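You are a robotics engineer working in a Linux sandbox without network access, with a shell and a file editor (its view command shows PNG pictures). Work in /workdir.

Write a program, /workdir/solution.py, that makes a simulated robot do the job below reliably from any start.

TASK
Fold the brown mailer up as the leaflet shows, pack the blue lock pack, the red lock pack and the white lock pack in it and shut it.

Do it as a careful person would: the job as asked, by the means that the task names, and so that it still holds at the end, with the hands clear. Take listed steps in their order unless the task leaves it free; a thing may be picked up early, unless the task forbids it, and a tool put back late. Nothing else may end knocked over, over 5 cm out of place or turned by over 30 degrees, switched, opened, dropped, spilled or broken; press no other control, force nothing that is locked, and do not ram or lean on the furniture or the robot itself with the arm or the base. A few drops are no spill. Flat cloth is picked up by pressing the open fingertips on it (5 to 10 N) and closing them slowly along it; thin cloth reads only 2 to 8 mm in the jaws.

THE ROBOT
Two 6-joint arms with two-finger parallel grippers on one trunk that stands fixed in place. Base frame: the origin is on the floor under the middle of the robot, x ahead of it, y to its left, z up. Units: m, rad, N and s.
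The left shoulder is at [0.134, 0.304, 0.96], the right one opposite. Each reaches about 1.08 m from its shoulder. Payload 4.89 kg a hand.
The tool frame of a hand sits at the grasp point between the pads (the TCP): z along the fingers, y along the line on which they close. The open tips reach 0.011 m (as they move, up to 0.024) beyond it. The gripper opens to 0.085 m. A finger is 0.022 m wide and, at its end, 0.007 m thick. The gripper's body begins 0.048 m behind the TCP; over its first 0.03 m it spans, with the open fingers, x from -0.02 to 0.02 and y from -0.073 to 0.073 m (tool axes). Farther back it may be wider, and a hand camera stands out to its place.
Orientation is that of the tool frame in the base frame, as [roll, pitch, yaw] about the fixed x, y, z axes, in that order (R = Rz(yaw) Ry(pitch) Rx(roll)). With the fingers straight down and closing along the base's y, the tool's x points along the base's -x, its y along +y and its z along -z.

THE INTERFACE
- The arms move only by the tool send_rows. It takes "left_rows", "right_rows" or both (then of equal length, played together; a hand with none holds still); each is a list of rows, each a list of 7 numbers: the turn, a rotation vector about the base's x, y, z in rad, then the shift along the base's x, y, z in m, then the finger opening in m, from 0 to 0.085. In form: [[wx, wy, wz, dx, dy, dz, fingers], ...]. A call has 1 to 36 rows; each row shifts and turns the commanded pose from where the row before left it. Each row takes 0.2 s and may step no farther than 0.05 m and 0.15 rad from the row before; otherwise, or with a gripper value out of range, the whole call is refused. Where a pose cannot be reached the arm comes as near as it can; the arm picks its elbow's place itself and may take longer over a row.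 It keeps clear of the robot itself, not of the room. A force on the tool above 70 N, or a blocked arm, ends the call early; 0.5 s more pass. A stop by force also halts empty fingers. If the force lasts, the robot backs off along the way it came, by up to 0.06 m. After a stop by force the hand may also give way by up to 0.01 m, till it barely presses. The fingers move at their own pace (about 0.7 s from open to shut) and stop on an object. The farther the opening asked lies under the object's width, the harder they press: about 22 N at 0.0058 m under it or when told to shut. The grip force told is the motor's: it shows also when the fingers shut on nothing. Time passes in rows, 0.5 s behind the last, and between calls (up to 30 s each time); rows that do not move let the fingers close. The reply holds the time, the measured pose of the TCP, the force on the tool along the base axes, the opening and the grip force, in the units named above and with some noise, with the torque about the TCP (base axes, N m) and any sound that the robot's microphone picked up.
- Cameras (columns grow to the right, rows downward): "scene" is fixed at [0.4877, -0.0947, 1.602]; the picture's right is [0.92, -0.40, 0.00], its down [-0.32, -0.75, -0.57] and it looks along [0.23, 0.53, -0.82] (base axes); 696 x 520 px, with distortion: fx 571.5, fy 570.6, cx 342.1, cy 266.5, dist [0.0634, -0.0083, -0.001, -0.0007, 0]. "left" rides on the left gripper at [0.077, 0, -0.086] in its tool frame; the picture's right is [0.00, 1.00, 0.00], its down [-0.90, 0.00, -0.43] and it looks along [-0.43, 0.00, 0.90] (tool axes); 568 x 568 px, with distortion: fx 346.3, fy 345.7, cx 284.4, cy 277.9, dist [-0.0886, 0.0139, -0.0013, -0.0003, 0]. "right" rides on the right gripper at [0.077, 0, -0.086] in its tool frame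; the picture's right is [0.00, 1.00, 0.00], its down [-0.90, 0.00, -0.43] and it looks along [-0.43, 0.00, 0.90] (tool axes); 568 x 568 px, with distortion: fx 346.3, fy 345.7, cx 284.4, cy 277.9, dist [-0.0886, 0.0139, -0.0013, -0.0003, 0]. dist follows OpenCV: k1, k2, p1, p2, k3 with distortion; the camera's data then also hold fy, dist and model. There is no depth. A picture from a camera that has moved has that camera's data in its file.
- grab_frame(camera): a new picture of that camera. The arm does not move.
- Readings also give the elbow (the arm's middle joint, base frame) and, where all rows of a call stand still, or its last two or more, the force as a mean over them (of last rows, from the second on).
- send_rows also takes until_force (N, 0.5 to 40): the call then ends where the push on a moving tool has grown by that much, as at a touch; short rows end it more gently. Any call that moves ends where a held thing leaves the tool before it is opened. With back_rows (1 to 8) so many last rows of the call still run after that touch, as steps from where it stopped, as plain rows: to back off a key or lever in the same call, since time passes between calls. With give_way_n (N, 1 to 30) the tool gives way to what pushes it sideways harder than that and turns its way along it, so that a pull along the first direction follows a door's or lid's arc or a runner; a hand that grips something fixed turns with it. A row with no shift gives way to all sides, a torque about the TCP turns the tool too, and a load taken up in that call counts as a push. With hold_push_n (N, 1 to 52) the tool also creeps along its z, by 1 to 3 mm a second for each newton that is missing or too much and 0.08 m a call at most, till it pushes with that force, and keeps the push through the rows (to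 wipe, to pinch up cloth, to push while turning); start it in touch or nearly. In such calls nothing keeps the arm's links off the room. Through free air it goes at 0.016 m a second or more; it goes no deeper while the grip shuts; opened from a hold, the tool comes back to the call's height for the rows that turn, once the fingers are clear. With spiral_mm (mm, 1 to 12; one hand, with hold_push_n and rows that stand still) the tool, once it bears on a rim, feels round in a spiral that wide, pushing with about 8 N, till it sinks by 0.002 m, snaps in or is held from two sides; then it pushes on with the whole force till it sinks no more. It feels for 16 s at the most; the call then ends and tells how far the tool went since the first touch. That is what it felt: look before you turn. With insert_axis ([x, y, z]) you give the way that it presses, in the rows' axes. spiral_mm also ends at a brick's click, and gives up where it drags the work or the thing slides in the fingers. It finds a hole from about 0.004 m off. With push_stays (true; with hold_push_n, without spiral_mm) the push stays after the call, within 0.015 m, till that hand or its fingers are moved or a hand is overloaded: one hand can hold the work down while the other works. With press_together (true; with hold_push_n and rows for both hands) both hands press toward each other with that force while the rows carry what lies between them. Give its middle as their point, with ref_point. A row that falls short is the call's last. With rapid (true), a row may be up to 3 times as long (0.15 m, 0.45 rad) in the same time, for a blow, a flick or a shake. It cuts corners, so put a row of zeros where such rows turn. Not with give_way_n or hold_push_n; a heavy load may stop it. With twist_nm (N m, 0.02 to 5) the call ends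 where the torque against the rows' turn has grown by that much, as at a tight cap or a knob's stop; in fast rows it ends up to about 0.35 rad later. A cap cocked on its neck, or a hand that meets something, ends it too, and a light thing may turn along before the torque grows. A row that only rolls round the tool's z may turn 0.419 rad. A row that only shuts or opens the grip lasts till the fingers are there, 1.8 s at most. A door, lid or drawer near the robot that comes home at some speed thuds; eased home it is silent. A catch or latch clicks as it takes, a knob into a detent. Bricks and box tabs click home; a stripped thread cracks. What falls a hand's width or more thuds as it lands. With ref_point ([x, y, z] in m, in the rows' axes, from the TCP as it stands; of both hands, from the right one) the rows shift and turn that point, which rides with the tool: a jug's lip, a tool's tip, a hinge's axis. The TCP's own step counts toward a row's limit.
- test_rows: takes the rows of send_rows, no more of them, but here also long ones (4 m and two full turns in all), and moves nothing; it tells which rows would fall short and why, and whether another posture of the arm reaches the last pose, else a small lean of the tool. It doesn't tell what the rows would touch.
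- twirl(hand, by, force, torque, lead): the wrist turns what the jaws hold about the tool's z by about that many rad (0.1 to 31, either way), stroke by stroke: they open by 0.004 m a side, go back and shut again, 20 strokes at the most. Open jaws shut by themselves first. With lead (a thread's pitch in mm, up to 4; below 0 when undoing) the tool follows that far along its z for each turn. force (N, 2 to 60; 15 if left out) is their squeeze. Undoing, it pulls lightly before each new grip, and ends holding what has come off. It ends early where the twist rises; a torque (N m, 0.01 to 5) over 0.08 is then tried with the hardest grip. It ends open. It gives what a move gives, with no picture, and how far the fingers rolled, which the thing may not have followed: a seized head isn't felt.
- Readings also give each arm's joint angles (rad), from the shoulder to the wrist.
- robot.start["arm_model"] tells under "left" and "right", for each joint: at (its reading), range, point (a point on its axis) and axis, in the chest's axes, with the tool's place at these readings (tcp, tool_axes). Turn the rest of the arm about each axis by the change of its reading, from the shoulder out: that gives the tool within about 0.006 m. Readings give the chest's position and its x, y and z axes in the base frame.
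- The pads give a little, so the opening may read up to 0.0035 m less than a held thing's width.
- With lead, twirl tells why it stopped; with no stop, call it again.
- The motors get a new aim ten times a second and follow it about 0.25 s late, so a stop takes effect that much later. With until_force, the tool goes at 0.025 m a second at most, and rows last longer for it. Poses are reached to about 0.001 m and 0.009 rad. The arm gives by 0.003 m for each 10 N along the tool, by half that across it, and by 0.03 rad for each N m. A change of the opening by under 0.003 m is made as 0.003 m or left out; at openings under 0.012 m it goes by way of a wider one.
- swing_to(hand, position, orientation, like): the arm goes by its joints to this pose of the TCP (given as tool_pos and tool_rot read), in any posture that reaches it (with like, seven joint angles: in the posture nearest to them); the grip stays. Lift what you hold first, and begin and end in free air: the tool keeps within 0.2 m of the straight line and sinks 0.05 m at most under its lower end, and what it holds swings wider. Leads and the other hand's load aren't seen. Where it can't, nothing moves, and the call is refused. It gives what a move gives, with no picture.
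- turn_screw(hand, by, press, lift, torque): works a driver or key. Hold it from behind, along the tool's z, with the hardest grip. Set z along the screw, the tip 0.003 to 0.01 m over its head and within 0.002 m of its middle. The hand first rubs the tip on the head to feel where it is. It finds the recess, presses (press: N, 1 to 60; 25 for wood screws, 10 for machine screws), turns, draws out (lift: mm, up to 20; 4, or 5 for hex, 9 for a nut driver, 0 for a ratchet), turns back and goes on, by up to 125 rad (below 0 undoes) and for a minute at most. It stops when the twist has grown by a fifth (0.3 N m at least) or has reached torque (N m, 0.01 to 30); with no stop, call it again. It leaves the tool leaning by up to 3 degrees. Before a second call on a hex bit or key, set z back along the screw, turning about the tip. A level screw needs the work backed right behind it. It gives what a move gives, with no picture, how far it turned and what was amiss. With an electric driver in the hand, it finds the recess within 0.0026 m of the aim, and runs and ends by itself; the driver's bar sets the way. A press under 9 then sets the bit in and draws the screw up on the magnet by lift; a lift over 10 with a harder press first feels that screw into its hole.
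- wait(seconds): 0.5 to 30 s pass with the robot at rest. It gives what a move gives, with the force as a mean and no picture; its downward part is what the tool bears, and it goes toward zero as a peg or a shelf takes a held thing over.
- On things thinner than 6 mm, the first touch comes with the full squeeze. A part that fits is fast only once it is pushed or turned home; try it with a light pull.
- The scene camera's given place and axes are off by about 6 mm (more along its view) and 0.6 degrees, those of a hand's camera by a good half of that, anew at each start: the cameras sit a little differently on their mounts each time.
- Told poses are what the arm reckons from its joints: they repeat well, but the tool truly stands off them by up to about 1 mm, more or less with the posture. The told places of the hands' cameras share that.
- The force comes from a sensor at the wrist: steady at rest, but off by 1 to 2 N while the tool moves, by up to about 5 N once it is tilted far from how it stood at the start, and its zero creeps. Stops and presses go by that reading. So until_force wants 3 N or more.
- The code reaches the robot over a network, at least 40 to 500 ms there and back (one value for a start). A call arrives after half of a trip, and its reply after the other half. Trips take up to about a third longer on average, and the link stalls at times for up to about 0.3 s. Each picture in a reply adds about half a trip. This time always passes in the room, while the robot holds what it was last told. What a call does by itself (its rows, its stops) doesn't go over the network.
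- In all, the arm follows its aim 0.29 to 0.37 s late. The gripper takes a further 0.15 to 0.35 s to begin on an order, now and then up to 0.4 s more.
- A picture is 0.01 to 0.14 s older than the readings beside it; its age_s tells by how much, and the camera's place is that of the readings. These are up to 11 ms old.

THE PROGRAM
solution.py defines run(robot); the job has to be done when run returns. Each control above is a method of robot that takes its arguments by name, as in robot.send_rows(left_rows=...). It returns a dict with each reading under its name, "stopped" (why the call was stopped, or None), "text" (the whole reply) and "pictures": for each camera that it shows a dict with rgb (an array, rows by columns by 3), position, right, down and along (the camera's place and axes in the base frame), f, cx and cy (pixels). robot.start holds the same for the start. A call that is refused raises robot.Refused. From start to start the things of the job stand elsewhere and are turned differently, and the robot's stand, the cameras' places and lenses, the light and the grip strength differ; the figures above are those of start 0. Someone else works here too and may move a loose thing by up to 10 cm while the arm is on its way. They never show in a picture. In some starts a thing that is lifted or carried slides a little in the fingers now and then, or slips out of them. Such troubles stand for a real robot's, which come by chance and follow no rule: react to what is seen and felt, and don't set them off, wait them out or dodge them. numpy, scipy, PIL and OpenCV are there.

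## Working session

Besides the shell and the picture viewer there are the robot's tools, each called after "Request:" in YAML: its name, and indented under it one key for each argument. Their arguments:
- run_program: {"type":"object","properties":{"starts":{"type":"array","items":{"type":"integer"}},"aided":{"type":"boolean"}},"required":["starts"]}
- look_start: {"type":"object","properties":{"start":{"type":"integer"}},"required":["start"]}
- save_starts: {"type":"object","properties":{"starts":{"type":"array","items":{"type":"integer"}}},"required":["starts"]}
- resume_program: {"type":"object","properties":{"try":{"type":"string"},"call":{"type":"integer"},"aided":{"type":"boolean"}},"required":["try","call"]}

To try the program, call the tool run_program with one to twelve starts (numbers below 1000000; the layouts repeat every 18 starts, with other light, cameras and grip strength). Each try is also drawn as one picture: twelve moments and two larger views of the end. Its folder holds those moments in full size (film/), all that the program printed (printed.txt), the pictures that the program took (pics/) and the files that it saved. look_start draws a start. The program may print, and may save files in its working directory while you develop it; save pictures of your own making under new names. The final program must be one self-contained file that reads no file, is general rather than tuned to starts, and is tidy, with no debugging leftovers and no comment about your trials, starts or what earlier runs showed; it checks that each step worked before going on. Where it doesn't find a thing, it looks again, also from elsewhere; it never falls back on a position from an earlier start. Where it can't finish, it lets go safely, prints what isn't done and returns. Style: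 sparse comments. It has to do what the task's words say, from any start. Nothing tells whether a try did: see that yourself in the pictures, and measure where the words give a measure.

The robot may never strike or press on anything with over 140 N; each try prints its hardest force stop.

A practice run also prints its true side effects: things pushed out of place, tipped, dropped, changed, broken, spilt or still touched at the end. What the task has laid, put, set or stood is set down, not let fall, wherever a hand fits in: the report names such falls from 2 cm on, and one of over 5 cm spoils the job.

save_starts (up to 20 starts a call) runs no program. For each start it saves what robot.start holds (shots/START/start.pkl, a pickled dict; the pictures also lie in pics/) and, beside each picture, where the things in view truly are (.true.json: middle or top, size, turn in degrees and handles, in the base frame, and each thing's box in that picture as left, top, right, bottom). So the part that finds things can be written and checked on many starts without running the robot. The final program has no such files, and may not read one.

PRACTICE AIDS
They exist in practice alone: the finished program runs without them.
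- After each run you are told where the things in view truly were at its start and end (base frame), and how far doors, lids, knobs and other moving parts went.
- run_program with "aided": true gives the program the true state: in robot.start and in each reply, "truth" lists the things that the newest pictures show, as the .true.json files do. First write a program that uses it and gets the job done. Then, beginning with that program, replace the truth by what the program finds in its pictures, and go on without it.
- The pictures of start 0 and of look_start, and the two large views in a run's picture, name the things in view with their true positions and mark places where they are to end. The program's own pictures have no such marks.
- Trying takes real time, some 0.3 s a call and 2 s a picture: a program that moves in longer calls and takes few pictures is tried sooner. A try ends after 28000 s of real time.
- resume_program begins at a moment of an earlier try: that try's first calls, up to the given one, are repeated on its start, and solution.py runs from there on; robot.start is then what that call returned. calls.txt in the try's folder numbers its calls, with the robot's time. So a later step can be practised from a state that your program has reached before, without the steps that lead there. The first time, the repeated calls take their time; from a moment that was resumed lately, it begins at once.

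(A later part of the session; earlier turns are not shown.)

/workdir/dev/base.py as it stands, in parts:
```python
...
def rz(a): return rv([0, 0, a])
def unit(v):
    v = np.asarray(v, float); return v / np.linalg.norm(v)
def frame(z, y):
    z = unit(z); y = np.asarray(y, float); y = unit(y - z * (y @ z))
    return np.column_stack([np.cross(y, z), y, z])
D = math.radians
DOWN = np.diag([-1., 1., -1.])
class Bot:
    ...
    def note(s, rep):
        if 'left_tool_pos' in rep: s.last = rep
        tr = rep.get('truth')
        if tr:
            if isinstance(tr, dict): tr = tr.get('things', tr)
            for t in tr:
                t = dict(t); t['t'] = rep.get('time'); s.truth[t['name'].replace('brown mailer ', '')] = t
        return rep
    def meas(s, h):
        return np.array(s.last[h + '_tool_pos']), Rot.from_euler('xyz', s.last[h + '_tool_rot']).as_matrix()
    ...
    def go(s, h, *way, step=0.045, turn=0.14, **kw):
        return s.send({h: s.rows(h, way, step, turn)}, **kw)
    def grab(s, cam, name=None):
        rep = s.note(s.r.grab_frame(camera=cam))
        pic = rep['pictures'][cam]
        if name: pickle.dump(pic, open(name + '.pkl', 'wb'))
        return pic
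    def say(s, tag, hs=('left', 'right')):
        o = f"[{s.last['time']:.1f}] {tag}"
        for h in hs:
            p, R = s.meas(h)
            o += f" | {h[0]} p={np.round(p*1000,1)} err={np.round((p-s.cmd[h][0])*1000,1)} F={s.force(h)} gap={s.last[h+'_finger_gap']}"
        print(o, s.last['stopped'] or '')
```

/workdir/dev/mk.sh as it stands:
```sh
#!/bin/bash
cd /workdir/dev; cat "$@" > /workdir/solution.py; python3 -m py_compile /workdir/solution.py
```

View /workdir/runs/002_start0/film.png

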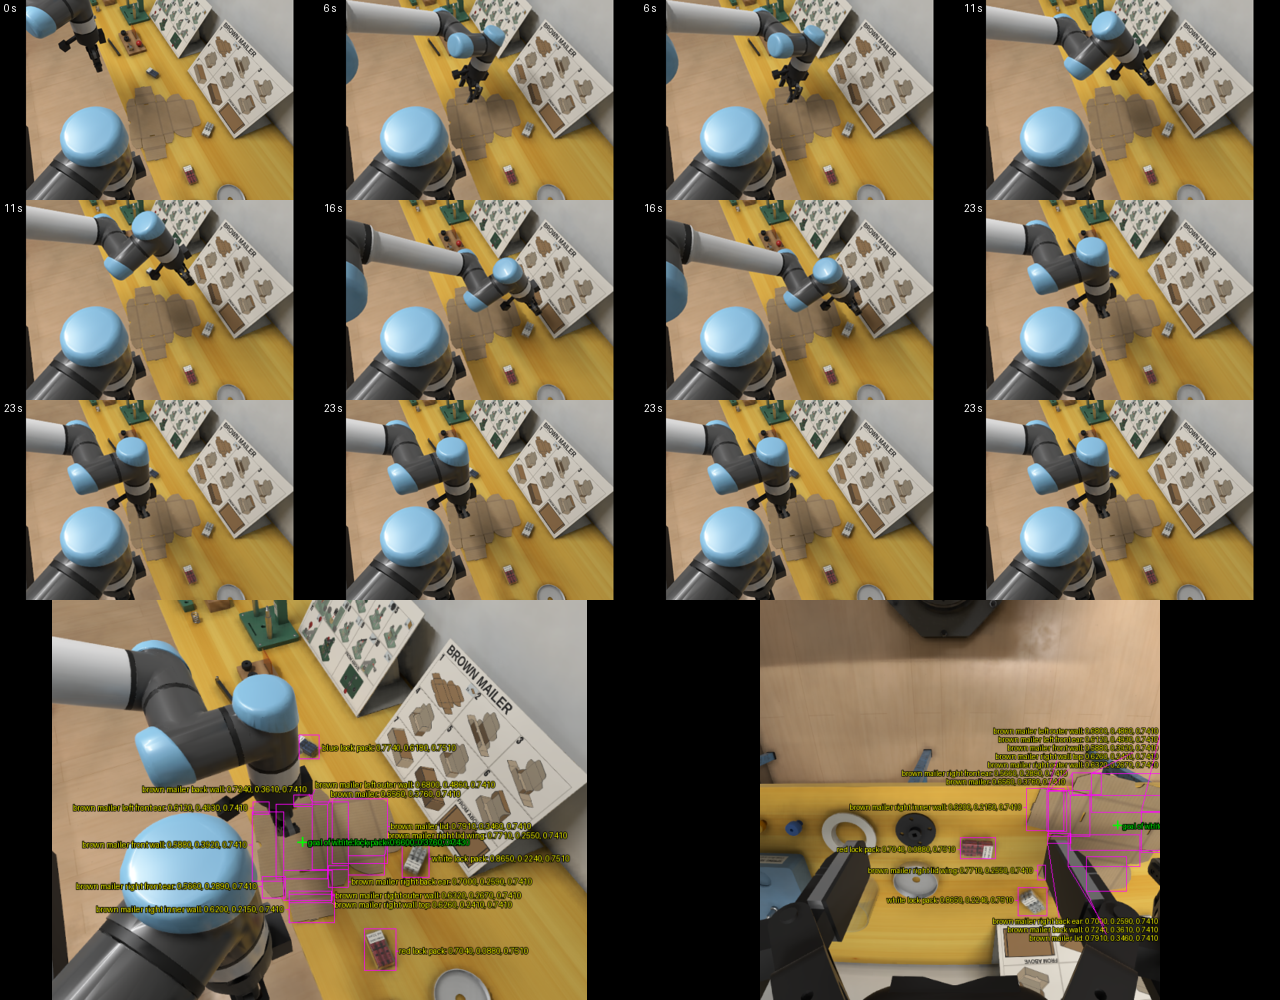

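```bash
cd /workdir && cat > dev/vis0.py <<'E'
import numpy as np, cv2, pickle, json
def project(pic, P):
    d = np.asarray(P, float) - pic['position']
    z = d @ pic['along']; z = np.where(z > 1e-3, z, 1e-3)
    x = d @ pic['right'] / z; y = d @ pic['down'] / z
    k1, k2, p1, p2, k3 = pic['dist']; r2 = x * x + y * y
    k = 1 + r2 * (k1 + r2 * (k2 + r2 * k3))
    return np.stack([pic['f'] * (x * k + 2 * p1 * x * y + p2 * (r2 + 2 * x * x)) + pic['cx'],
                     pic['fy'] * (y * k + p1 * (r2 + 2 * y * y) + 2 * p2 * x * y) + pic['cy']], -1)
def loadpic(base):
    p = json.load(open(base + '.json'))
    for k in ('position','right','down','along','dist'): p[k] = np.array(p[k])
    p['rgb'] = cv2.imread(base + '.png')[..., ::-1].copy(); return p
def ortho(pic, c, yaw, xr, yr, res, z):
    X, Y = np.meshgrid(np.arange(xr[0], xr[1], res), np.arange(yr[1], yr[0], -res))
    P = np.stack([c[0] + np.cos(yaw) * X - np.sin(yaw) * Y, c[1] + np.sin(yaw) * X + np.cos(yaw) * Y, np.full_like(X, z)], -1)
    uv = project(pic, P).astype(np.float32)
    return cv2.remap(pic['rgb'], uv[..., 0], uv[..., 1], cv2.INTER_CUBIC)
E
cd dev && python3 - <<'E'
from vis0 import *
R='../runs/002_start0/'
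L=[pickle.load(open(R+f'leaf{k}.pkl','rb'))['rgb'][::-1,::-1,::-1] for k in range(5)]
cv2.imwrite('leaf.png',np.vstack([np.hstack([L[2],L[1],L[0]]),np.hstack([L[4],L[3],cv2.resize(pickle.load(open(R+'s1.pkl','rb'))['rgb'][...,::-1],(568,568))])]))
T=[pickle.load(open(R+f'top{k}.pkl','rb')) for k in range(5)]
cv2.imwrite('top.png',np.vstack([np.hstack([t['rgb'][...,::-1] for t in T[:3]]),np.hstack([t['rgb'][...,::-1] for t in T[2:]])]))
o=ortho(T[0],(0.656,0.376),np.radians(-103),(-0.2,0.2),(-0.11,0.24),0.0003,0.743)
cv2.imwrite('ortho.png',o[...,::-1])
E
```

```text
(no output)
```

View /workdir/dev/leaf.png

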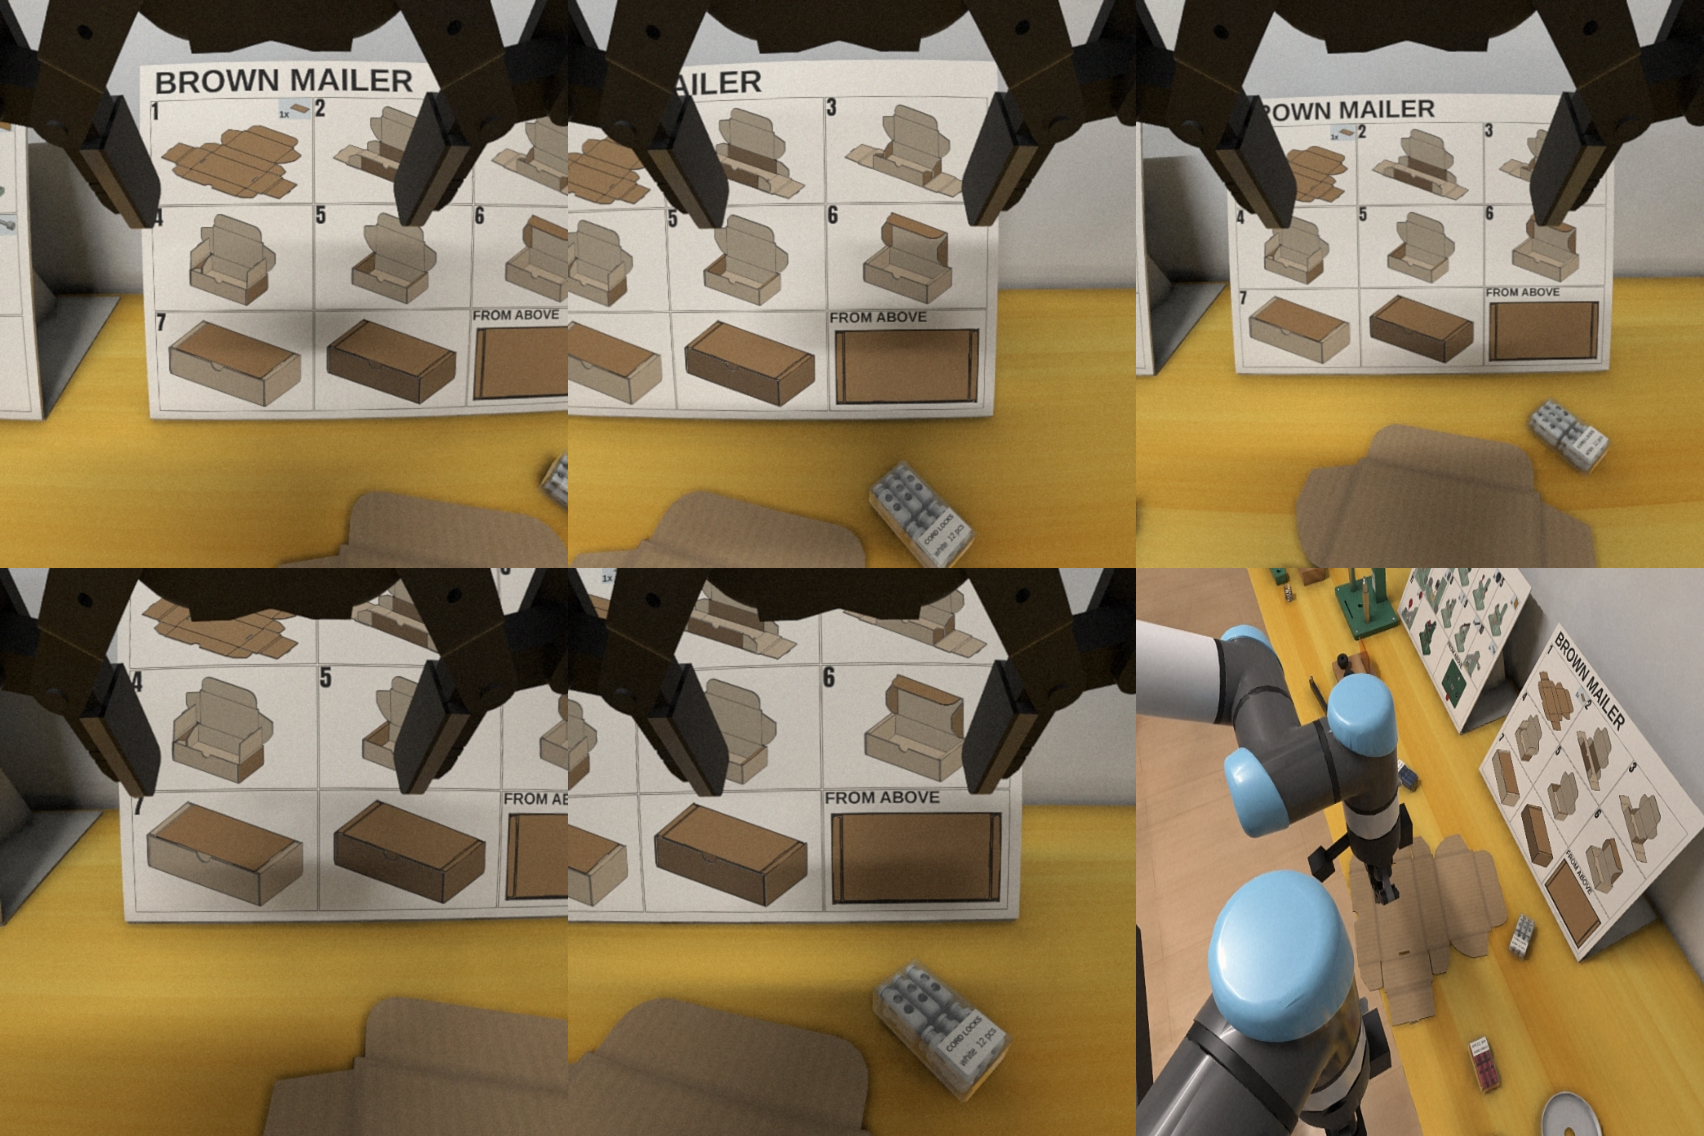

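View /workdir/dev/top.png

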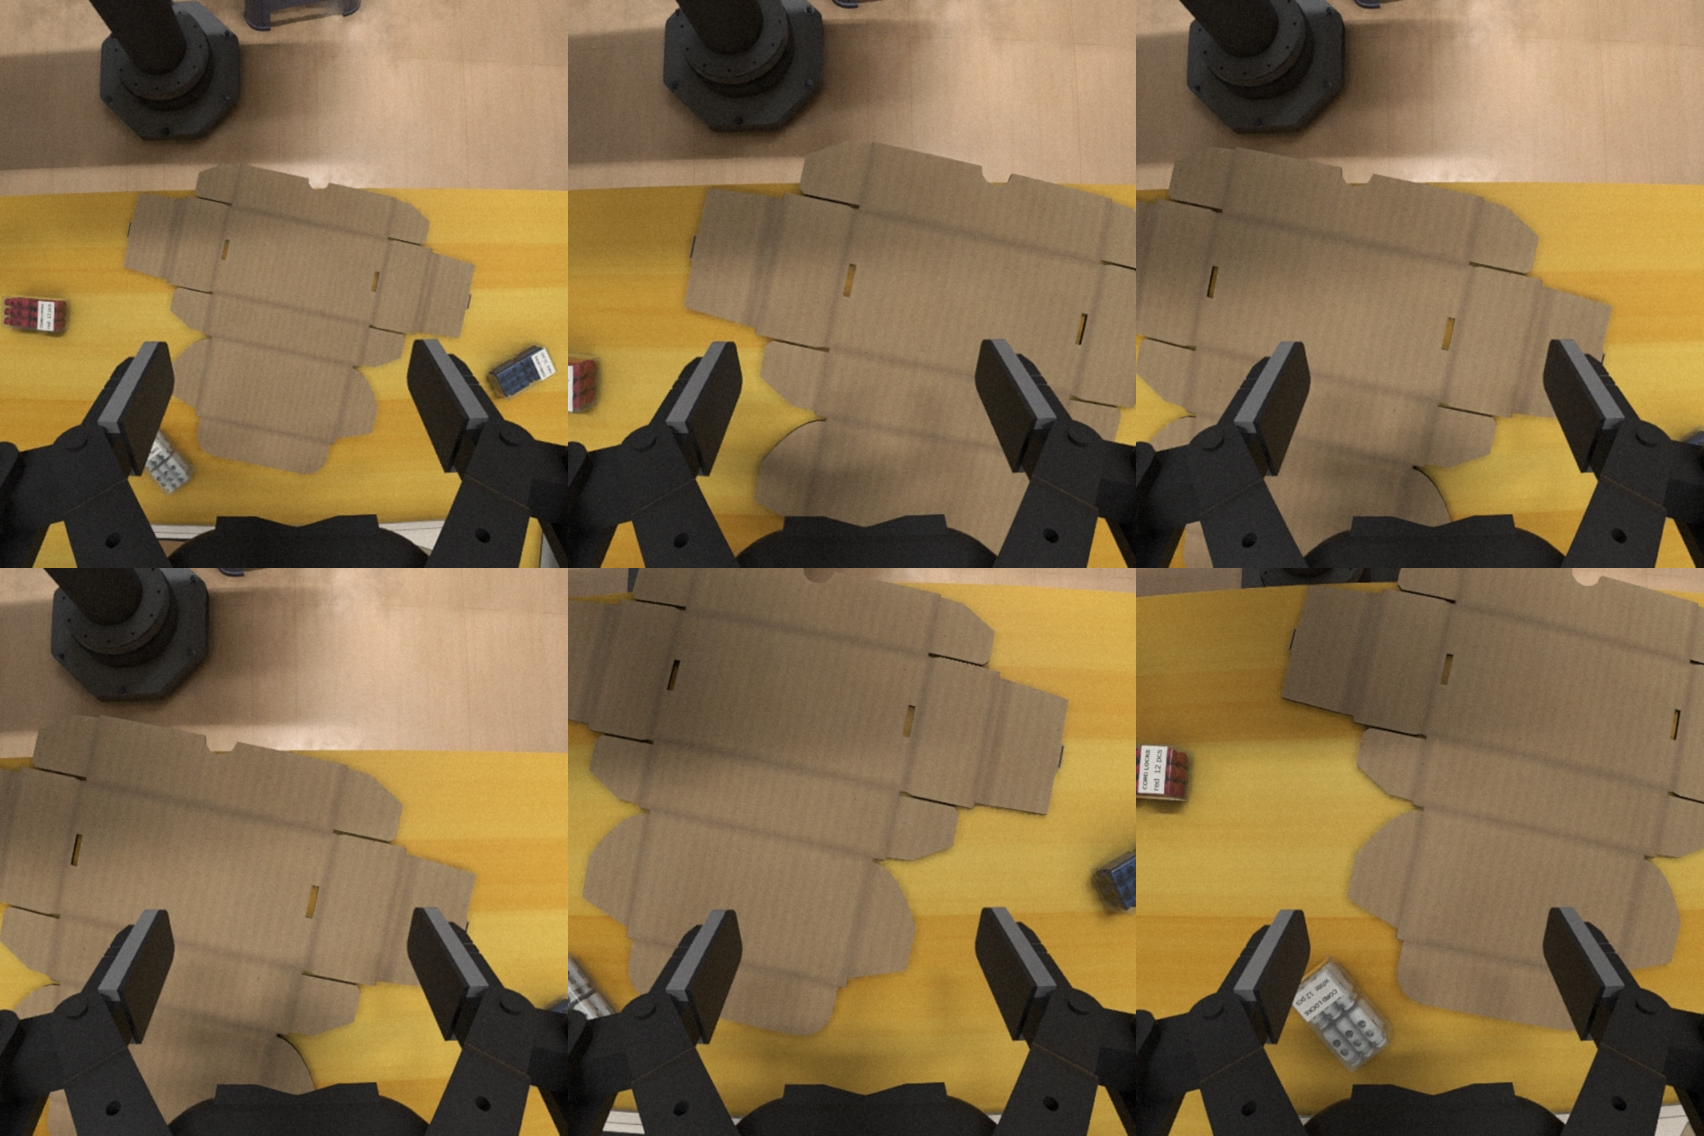

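```bash
cd /workdir/dev && python3 - <<'E'
from vis0 import *
R='../runs/002_start0/'
T=[pickle.load(open(R+f'top{k}.pkl','rb')) for k in range(5)]
def grid(o,xr,yr,res):
    o=o[...,::-1].copy()
    for x in range(int(np.ceil(xr[0]*100))*10,int(xr[1]*1000),10):
        u=int(round((x/1000-xr[0])/res)); 
        for y in range(int(np.ceil(yr[0]*100))*10,int(yr[1]*1000),10):
            v=int(round((yr[1]-y/1000)/res)); cv2.circle(o,(u,v),1,(255,0,0),-1)
            if x==int(np.ceil(xr[0]*100))*10: cv2.putText(o,str(y),(0,v),0,0.4,(255,255,255),1)
        cv2.putText(o,str(x),(u-10,10),0,0.4,(255,255,255),1)
    return o
xr=(-0.2,0.01);yr=(-0.1,0.235);res=0.00022
a=grid(ortho(T[3],(0.656,0.376),np.radians(-103),xr,yr,res,0.743),xr,yr,res)
xr=(-0.01,0.2)
b=grid(ortho(T[4],(0.656,0.376),np.radians(-103),xr,yr,res,0.743),xr,yr,res)
cv2.imwrite('ortho.png',np.hstack([a,b]))
E
```

```text
(no output)
```

View /workdir/dev/ortho.png

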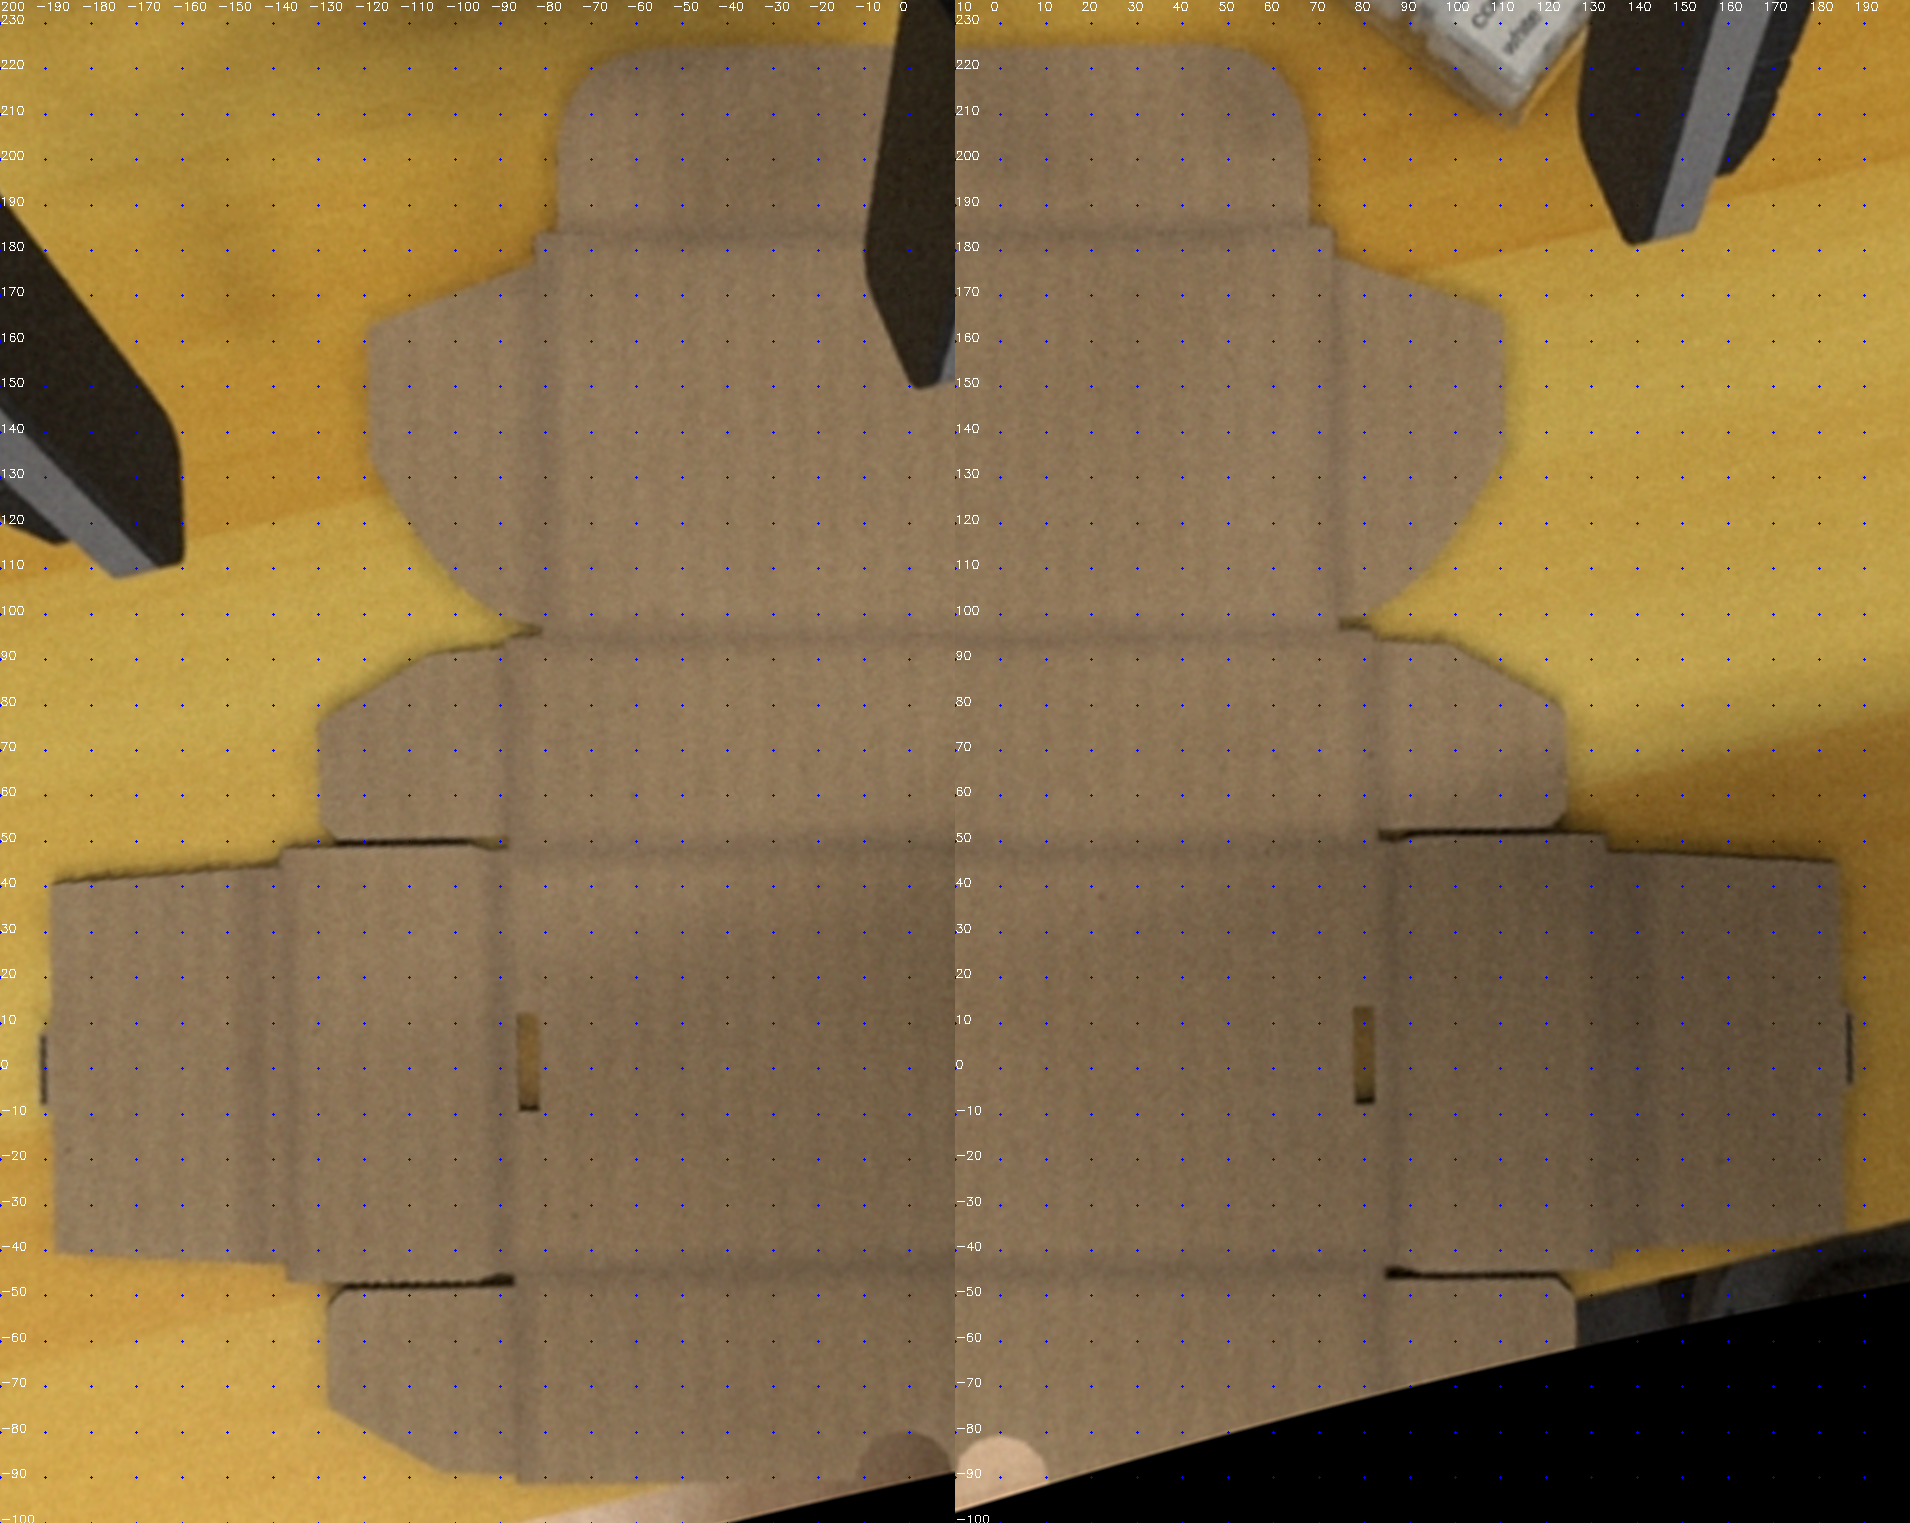

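```bash
cd /workdir && cat > dev/e2.py <<'E'
def run(robot):
    b = Bot(robot)
    # right camera looks along +y, level
    a = math.atan2(0.43, 0.90)
    Rr = frame([0, math.cos(a), math.sin(a)], [-1, 0, 0])
    print(Rr)
    b.go('left', ([0.5, 0.33, 1.0], DOWN))
    b.go('right', ([0.5, -0.02, 1.17], frame([0, math.cos(a), -math.sin(a)], [-1, 0, 0])))
    b.say('r')
    k = 0
    for yaw in (0, 90):
        for g in (0.085, 0.04, 0.0):
            b.go('left', (None, rz(D(yaw)) @ DOWN, g), (None, None), (None, None), (None, None))
            p = b.grab('right'); p['tool'] = b.meas('left'); p['gap'] = b.last['left_finger_gap']
            pickle.dump(p, open(f'g{k}.pkl', 'wb')); k += 1
    for g in (0.085, 0.06, 0.04, 0.02, 0.0):
        b.go('left', (None, DOWN, g), (None, None), (None, None))
        b.go('left', ([0.66, 0.376, 0.78], DOWN))
        b.go('left', ([0.66, 0.376, 0.745], DOWN), step=0.001, until_force=4); b.say(f'touch {g}', ['left'])
        b.note(robot.wait(seconds=0.5)); b.say('after', ['left']); print(b.last['left_mean force'])
        b.go('left', (b.cmd['left'][0] + [0, 0, 0.02], None)); b.say('up', ['left'])
E
dev/mk.sh base.py e2.py
```

```text
(no output)
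```

Request:
run_program:
  starts: [0]
  aided: true

```text
start 0: the program ran to its end; ended at 70 s after 39 calls; force stops 0; side effects: none; picture: runs/003_start0/film.png
truly, at the start (base frame, m): brown mailer middle [0.656, 0.376, 0.741], turned -103.0 degrees; blue lock pack middle [0.774, 0.618, 0.751], turned -153.0 degrees; brown mailer inside top [0.66, 0.376, 0.743], turned -103.0 degrees; red lock pack middle [0.704, 0.088, 0.751], turned 175.0 degrees; white lock pack middle [0.865, 0.224, 0.751], turned -52.0 degrees; brown mailer left front ear middle [0.612, 0.493, 0.741], turned to -0.0 degrees (shut 90.0, open 0.0); brown mailer left wall top middle [0.686, 0.512, 0.741], turned to -0.0 degrees (shut 90.0, open 0.0); brown mailer left inner wall middle [0.692, 0.537, 0.741], turned to 0.0 degrees (shut 90.0, open 0.0); brown mailer left outer wall middle [0.68, 0.486, 0.741], turned to -0.0 degrees (shut 90.0, open 0.0); brown mailer front wall middle [0.588, 0.392, 0.741], turned to 0.0 degrees (shut 90.0, open 0.0); brown mailer left back ear middle [0.745, 0.464, 0.741], turned to 0.0 degrees (shut 90.0, open 0.0); brown mailer right front ear middle [0.566, 0.289, 0.741], turned to -0.0 degrees (shut 90.0, open 0.0); brown mailer back wall middle [0.724, 0.361, 0.741], turned to -0.0 degrees (shut 90.0, open 0.0); black rotor middle [0.667, -0.035, 0.749], turned -78.0 degrees; brown mailer right inner wall middle [0.62, 0.215, 0.741], turned to 0.0 degrees (shut 90.0, open 0.0); brown mailer right outer wall middle [0.632, 0.267, 0.741], turned to -0.0 degrees (shut 90.0, open 0.0)
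truly, at the end (base frame, m): brown mailer middle [0.656, 0.376, 0.741], turned -103.0 degrees; blue lock pack middle [0.774, 0.618, 0.751], turned -153.0 degrees; brown mailer inside top [0.66, 0.376, 0.743], turned -103.0 degrees; red lock pack middle [0.704, 0.088, 0.751], turned 175.0 degrees; white lock pack middle [0.865, 0.224, 0.751], turned -52.0 degrees; brown mailer back wall middle [0.724, 0.361, 0.741], turned to -0.0 degrees (shut 90.0, open 0.0); brown mailer front wall middle [0.588, 0.392, 0.742], turned to 0.0 degrees (shut 90.0, open 0.0); brown mailer right outer wall middle [0.632, 0.267, 0.741], turned to -0.0 degrees (shut 90.0, open 0.0); brown mailer left outer wall middle [0.68, 0.486, 0.741], turned to -0.0 degrees (shut 90.0, open 0.0); brown mailer right back ear middle [0.7, 0.259, 0.741], turned to 0.0 degrees (shut 90.0, open 0.0); brown mailer left back ear middle [0.745, 0.464, 0.742], turned to 0.0 degrees (shut 90.0, open 0.0); brown mailer right front ear middle [0.566, 0.289, 0.742], turned to -0.0 degrees (shut 90.0, open 0.0); brown mailer left front ear middle [0.612, 0.493, 0.742], turned to 0.0 degrees (shut 90.0, open 0.0); brown mailer lid middle [0.791, 0.346, 0.741], turned to -0.0 degrees (shut 90.0, open 0.0); brown mailer right wall top middle [0.626, 0.241, 0.741], turned to -0.0 degrees (shut 90.0, open 0.0); brown mailer left wall top middle [0.686, 0.512, 0.741], turned to -0.0 degrees (shut 90.0, open 0.0)
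truly, parts that move: brown mailer left front ear turns from 90 (shut) to 0 (open) degrees: -0 at the start, -0 to -0 on the way, 0 at the end; brown mailer left wall top turns from 90 (shut) to 0 (open) degrees: -0 at the start, -0 to -0 on the way, -0 at the end; brown mailer left inner wall turns from 90 (shut) to 0 (open) degrees: 0 at the start, 0 to 0 on the way, 0 at the end; brown mailer left outer wall turns from 90 (shut) to 0 (open) degrees: -0 at the start, -0 to -0 on the way, -0 at the end; brown mailer front wall turns from 90 (shut) to 0 (open) degrees: 0 at the start, 0 to 0 on the way, 0 at the end; brown mailer left back ear turns from 90 (shut) to 0 (open) degrees: 0 at the start, 0 to 0 on the way, 0 at the end; brown mailer right front ear turns from 90 (shut) to 0 (open) degrees: -0 at the start, -0 to -0 on the way, -0 at the end; brown mailer back wall turns from 90 (shut) to 0 (open) degrees: -0 at the start, -0 to -0 on the way, -0 at the end
[[ 0.         -1.          0.        ]
 [ 0.43110071  0.          0.90230382]
 [-0.90230382  0.          0.43110071]]
[5.4] r | l p=[ 499.8  330.1 1000.1] err=[-0.2  0.1  0.1] F=[0.2 0.6 0.2] gap=0.0851 | r p=[ 499.8  -20.1 1170.6] err=[-0.2 -0.1  0.6] F=[-1.9  0.5 -1.9] gap=0.0851 
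[33.1] touch 0.085 | l p=[660.6 376.3 754. ] err=[0. 0. 0.] F=[0.  0.3 1.4] gap=0.0851 stopped in row 30 (left hand): the force on the tool changed by as much as was asked; the commanded pose now lies on the row's line, as far along as the tool got
[34.2] after | l p=[660.6 376.3 754.1] err=[0.  0.  0.1] F=[0.4 0.1 0.8] gap=0.0851 
[0.27, 0.25, 0.8]
[35.3] up | l p=[660.4 376.1 774.2] err=[-0.2 -0.2  0.2] F=[ 0.1  0.1 -0.2] gap=0.0851 
[42.7] touch 0.06 | l p=[659.7 375.9 762. ] err=[0. 0. 0.] F=[ 0.3 -0.1  1. ] gap=0.0604 stopped in row 20 (left hand): the force on the tool changed by as much as was asked; the commanded pose now lies on the row's line, as far along as the tool got
[43.8] after | l p=[659.7 375.9 762. ] err=[0. 0. 0.] F=[ 0.5 -0.2  0.7] gap=0.0604 
[0.48, -0.03, 0.57]
[44.8] up | l p=[659.2 376.  781.3] err=[-0.5  0.1 -0.7] F=[ 0.1  0.1 -0.3] gap=0.0604 
[51.3] touch 0.04 | l p=[659.7 375.7 765.6] err=[0. 0. 0.] F=[0.2 0.2 0.6] gap=0.0403 stopped in row 17 (left hand): the force on the tool changed by as much as was asked; the commanded pose now lies on the row's line, as far along as the tool got
[52.4] after | l p=[659.7 375.6 765.6] err=[ 0.  -0.1  0. ] F=[0.4 0.5 0.2] gap=0.0403 
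[0.27, 0.39, 0.24]
[53.4] up | l p=[659.4 375.7 785.6] err=[-0.3  0.   0. ] F=[ 0.3  0.2 -0.2] gap=0.0403 
[59.8] touch 0.02 | l p=[660.1 376.6 767.3] err=[0. 0. 0.] F=[0.5 0.4 1.3] gap=0.0205 stopped in row 17 (left hand): the force on the tool changed by as much as was asked; the commanded pose now lies on the row's line, as far along as the tool got
[60.9] after | l p=[660.1 376.6 767.3] err=[0. 0. 0.] F=[0.6 0.4 0.8] gap=0.0205 
[0.66, 0.41, 0.98]
[61.9] up | l p=[659.9 376.3 787. ] err=[-0.2 -0.3 -0.3] F=[ 0.2  0.4 -0.1] gap=0.0205 
[68.2] touch 0.0 | l p=[660.  375.5 767. ] err=[0. 0. 0.] F=[0.2 0.6 0.9] gap=0.0 stopped in row 17 (left hand): the force on the tool changed by as much as was asked; the commanded pose now lies on the row's line, as far along as the tool got
[69.3] after | l p=[659.9 375.5 767.1] err=[-0.1  0.   0.1] F=[0.3 0.4 0.7] gap=0.0 
[0.38, 0.46, 0.63]
[70.3] up | l p=[659.6 375.4 786.4] err=[-0.4 -0.1 -0.6] F=[ 0.2  0.1 -0.5] gap=0.0
```

```bash
cd /workdir/dev && python3 - <<'E'
from vis0 import *
R='../runs/003_start0/'
out=[]
res=0.0005
for k in range(6):
    p=pickle.load(open(R+f'g{k}.pkl','rb')); t,Rm=p['tool']
    ax=Rm[:,0] if k<3 else Rm[:,1]
    A,Z=np.meshgrid(np.arange(-0.13,0.13,res),np.arange(-0.26,0.04,res))
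    P=t+A[...,None]*ax+Z[...,None]*Rm[:,2]
    uv=project(p,P).astype(np.float32); o=cv2.remap(p['rgb'],uv[...,0],uv[...,1],cv2.INTER_CUBIC)[...,::-1].copy()
    o=(255*(o/255.)**0.6).astype(np.uint8)
    for x in range(-120,130,20):
        cv2.putText(o,str(x),(int((x/1000+0.13)/res)-10,10),0,0.35,(0,0,255),1)
        for z in range(-240,40,20):
            cv2.circle(o,(int((x/1000+0.13)/res),int((z/1000+0.26)/res)),1,(0,0,255),-1)
            if x==-120: cv2.putText(o,str(z),(0,int((z/1000+0.26)/res)),0,0.35,(0,0,255),1)
    out.append(o)
cv2.imwrite('grip.png',np.vstack([np.hstack(out[:3]),np.hstack(out[3:])]))
E
```

```text
(no output)
```

View /workdir/dev/grip.png

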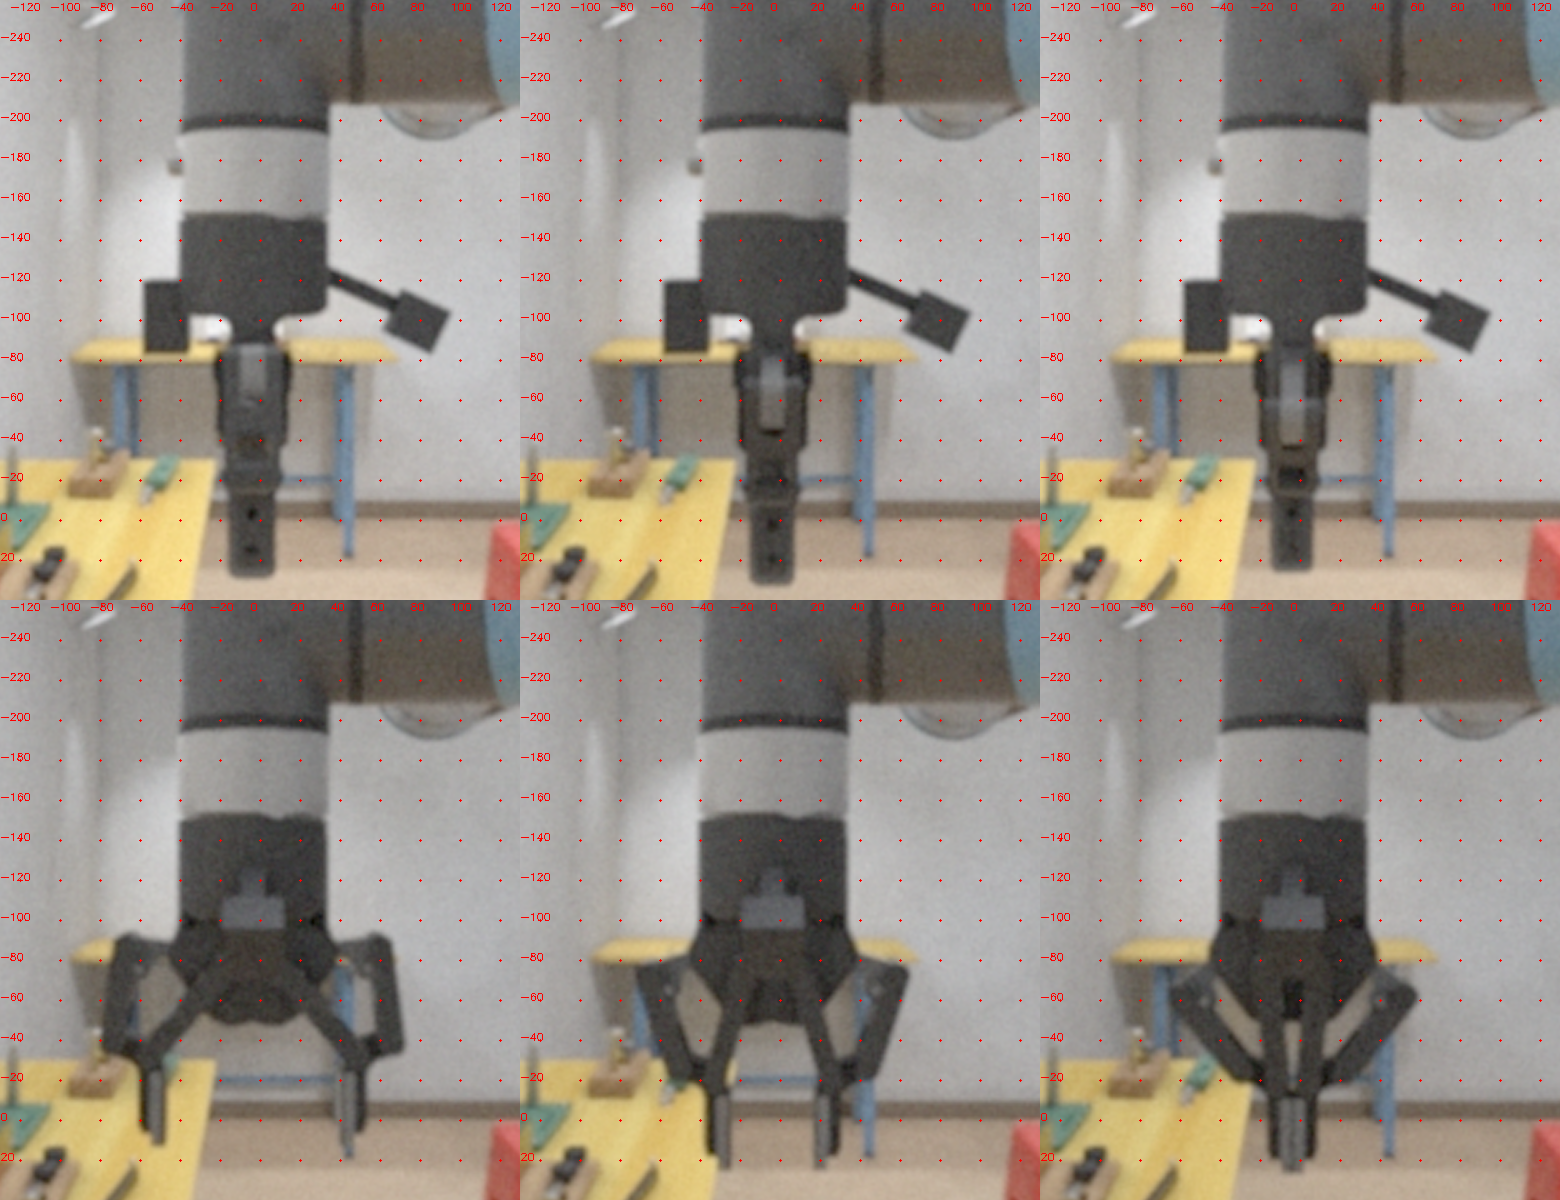

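```bash
cd /workdir && cat >> dev/base.py <<'E'

def reach(g): return float(np.interp(g, [0, .02, .04, .06, .075, .085], [.024, .0243, .0226, .019, .0148, .011]))
def tcp(tip, R, g=0.0): return np.asarray(tip) - R[:, 2] * reach(g)
class Frame:
    def __init__(s, c, yaw): s.c = np.array([c[0], c[1], 0.74]); s.yaw = yaw; s.R = rz(yaw)
    def p(s, x, y, z=0): return s.c + s.R @ np.array([x, y, z]) / 1000
    def v(s, x, y, z=0): return s.R @ np.array([x, y, z], float)
    def inv(s, p): return s.R.T @ (np.asarray(p) - s.c) * 1000
def angles(b, fresh=True):
    tm = max(t['t'] for t in b.truth.values())
    m = b.truth['brown mailer']
    print('   ', m['centre'], m['yaw'], m['tilt'], {''.join(w[0] for w in k.split()): t['now'] for k, t in sorted(b.truth.items()) if 'now' in t and t['t'] == tm})
def tframe(b):
    m = b.truth['brown mailer']; return Frame(m['centre'], D(m['yaw']))
E
cat > dev/e3.py <<'E'
def run(robot):
    b = Bot(robot); M = tframe(b)
    u = unit([0.62, 0.78, 0]); t = D(35)
    Rr = frame(u * math.sin(t) - [0, 0, math.cos(t)], -u)
    b.go('left', ([0.55, 0.5, 0.9], DOWN, 0.0))
    b.go('right', (tcp(M.p(50, 0, 80), Rr), Rr, 0.0)); b.say('r'); print(b.last['text'])
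    b.go('right', (tcp(M.p(50, 0, 15), Rr), Rr, 0.0))
    b.go('right', (tcp(M.p(50, 0, 0), Rr), Rr), step=0.002, until_force=5); b.say('touch')
    b.go('right', (b.cmd['right'][0] - [0, 0, 0.005], None), (None, None), (None, None), step=0.002); b.say('press')
    Rl = frame([0, 0, -1], M.v(-1, 0))
    b.go('left', (tcp(M.p(-60, -108, 30), Rl), Rl)); 
    b.go('left', (tcp(M.p(-60, -108, 0.7), Rl), Rl)); b.say('down')
    b.go('left', (tcp(M.p(-60, -98, 0.7), Rl), Rl), step=0.001, until_force=3); b.say('edge'); print(M.inv(b.cmd['left'][0]))
    q = M.inv(b.cmd['left'][0]); L = -46.4 - (q[1] + 11) - 0.6
    b.go('left', (b.cmd['left'][0] + M.v(0, 0.0006), None), (None, None), (None, None)); b.say('push')
    for a in range(5, 35, 5):
        b.go('left', (tcp(M.p(-60, -46.4 - L * math.cos(D(a)) - 11, 0.7 + L * math.sin(D(a))), Rl), Rl), (None, None), (None, None)); b.say(f'a{a}')
        b.grab('scene'); angles(b)
E
dev/mk.sh base.py e3.py
```

```text
(no output)
```

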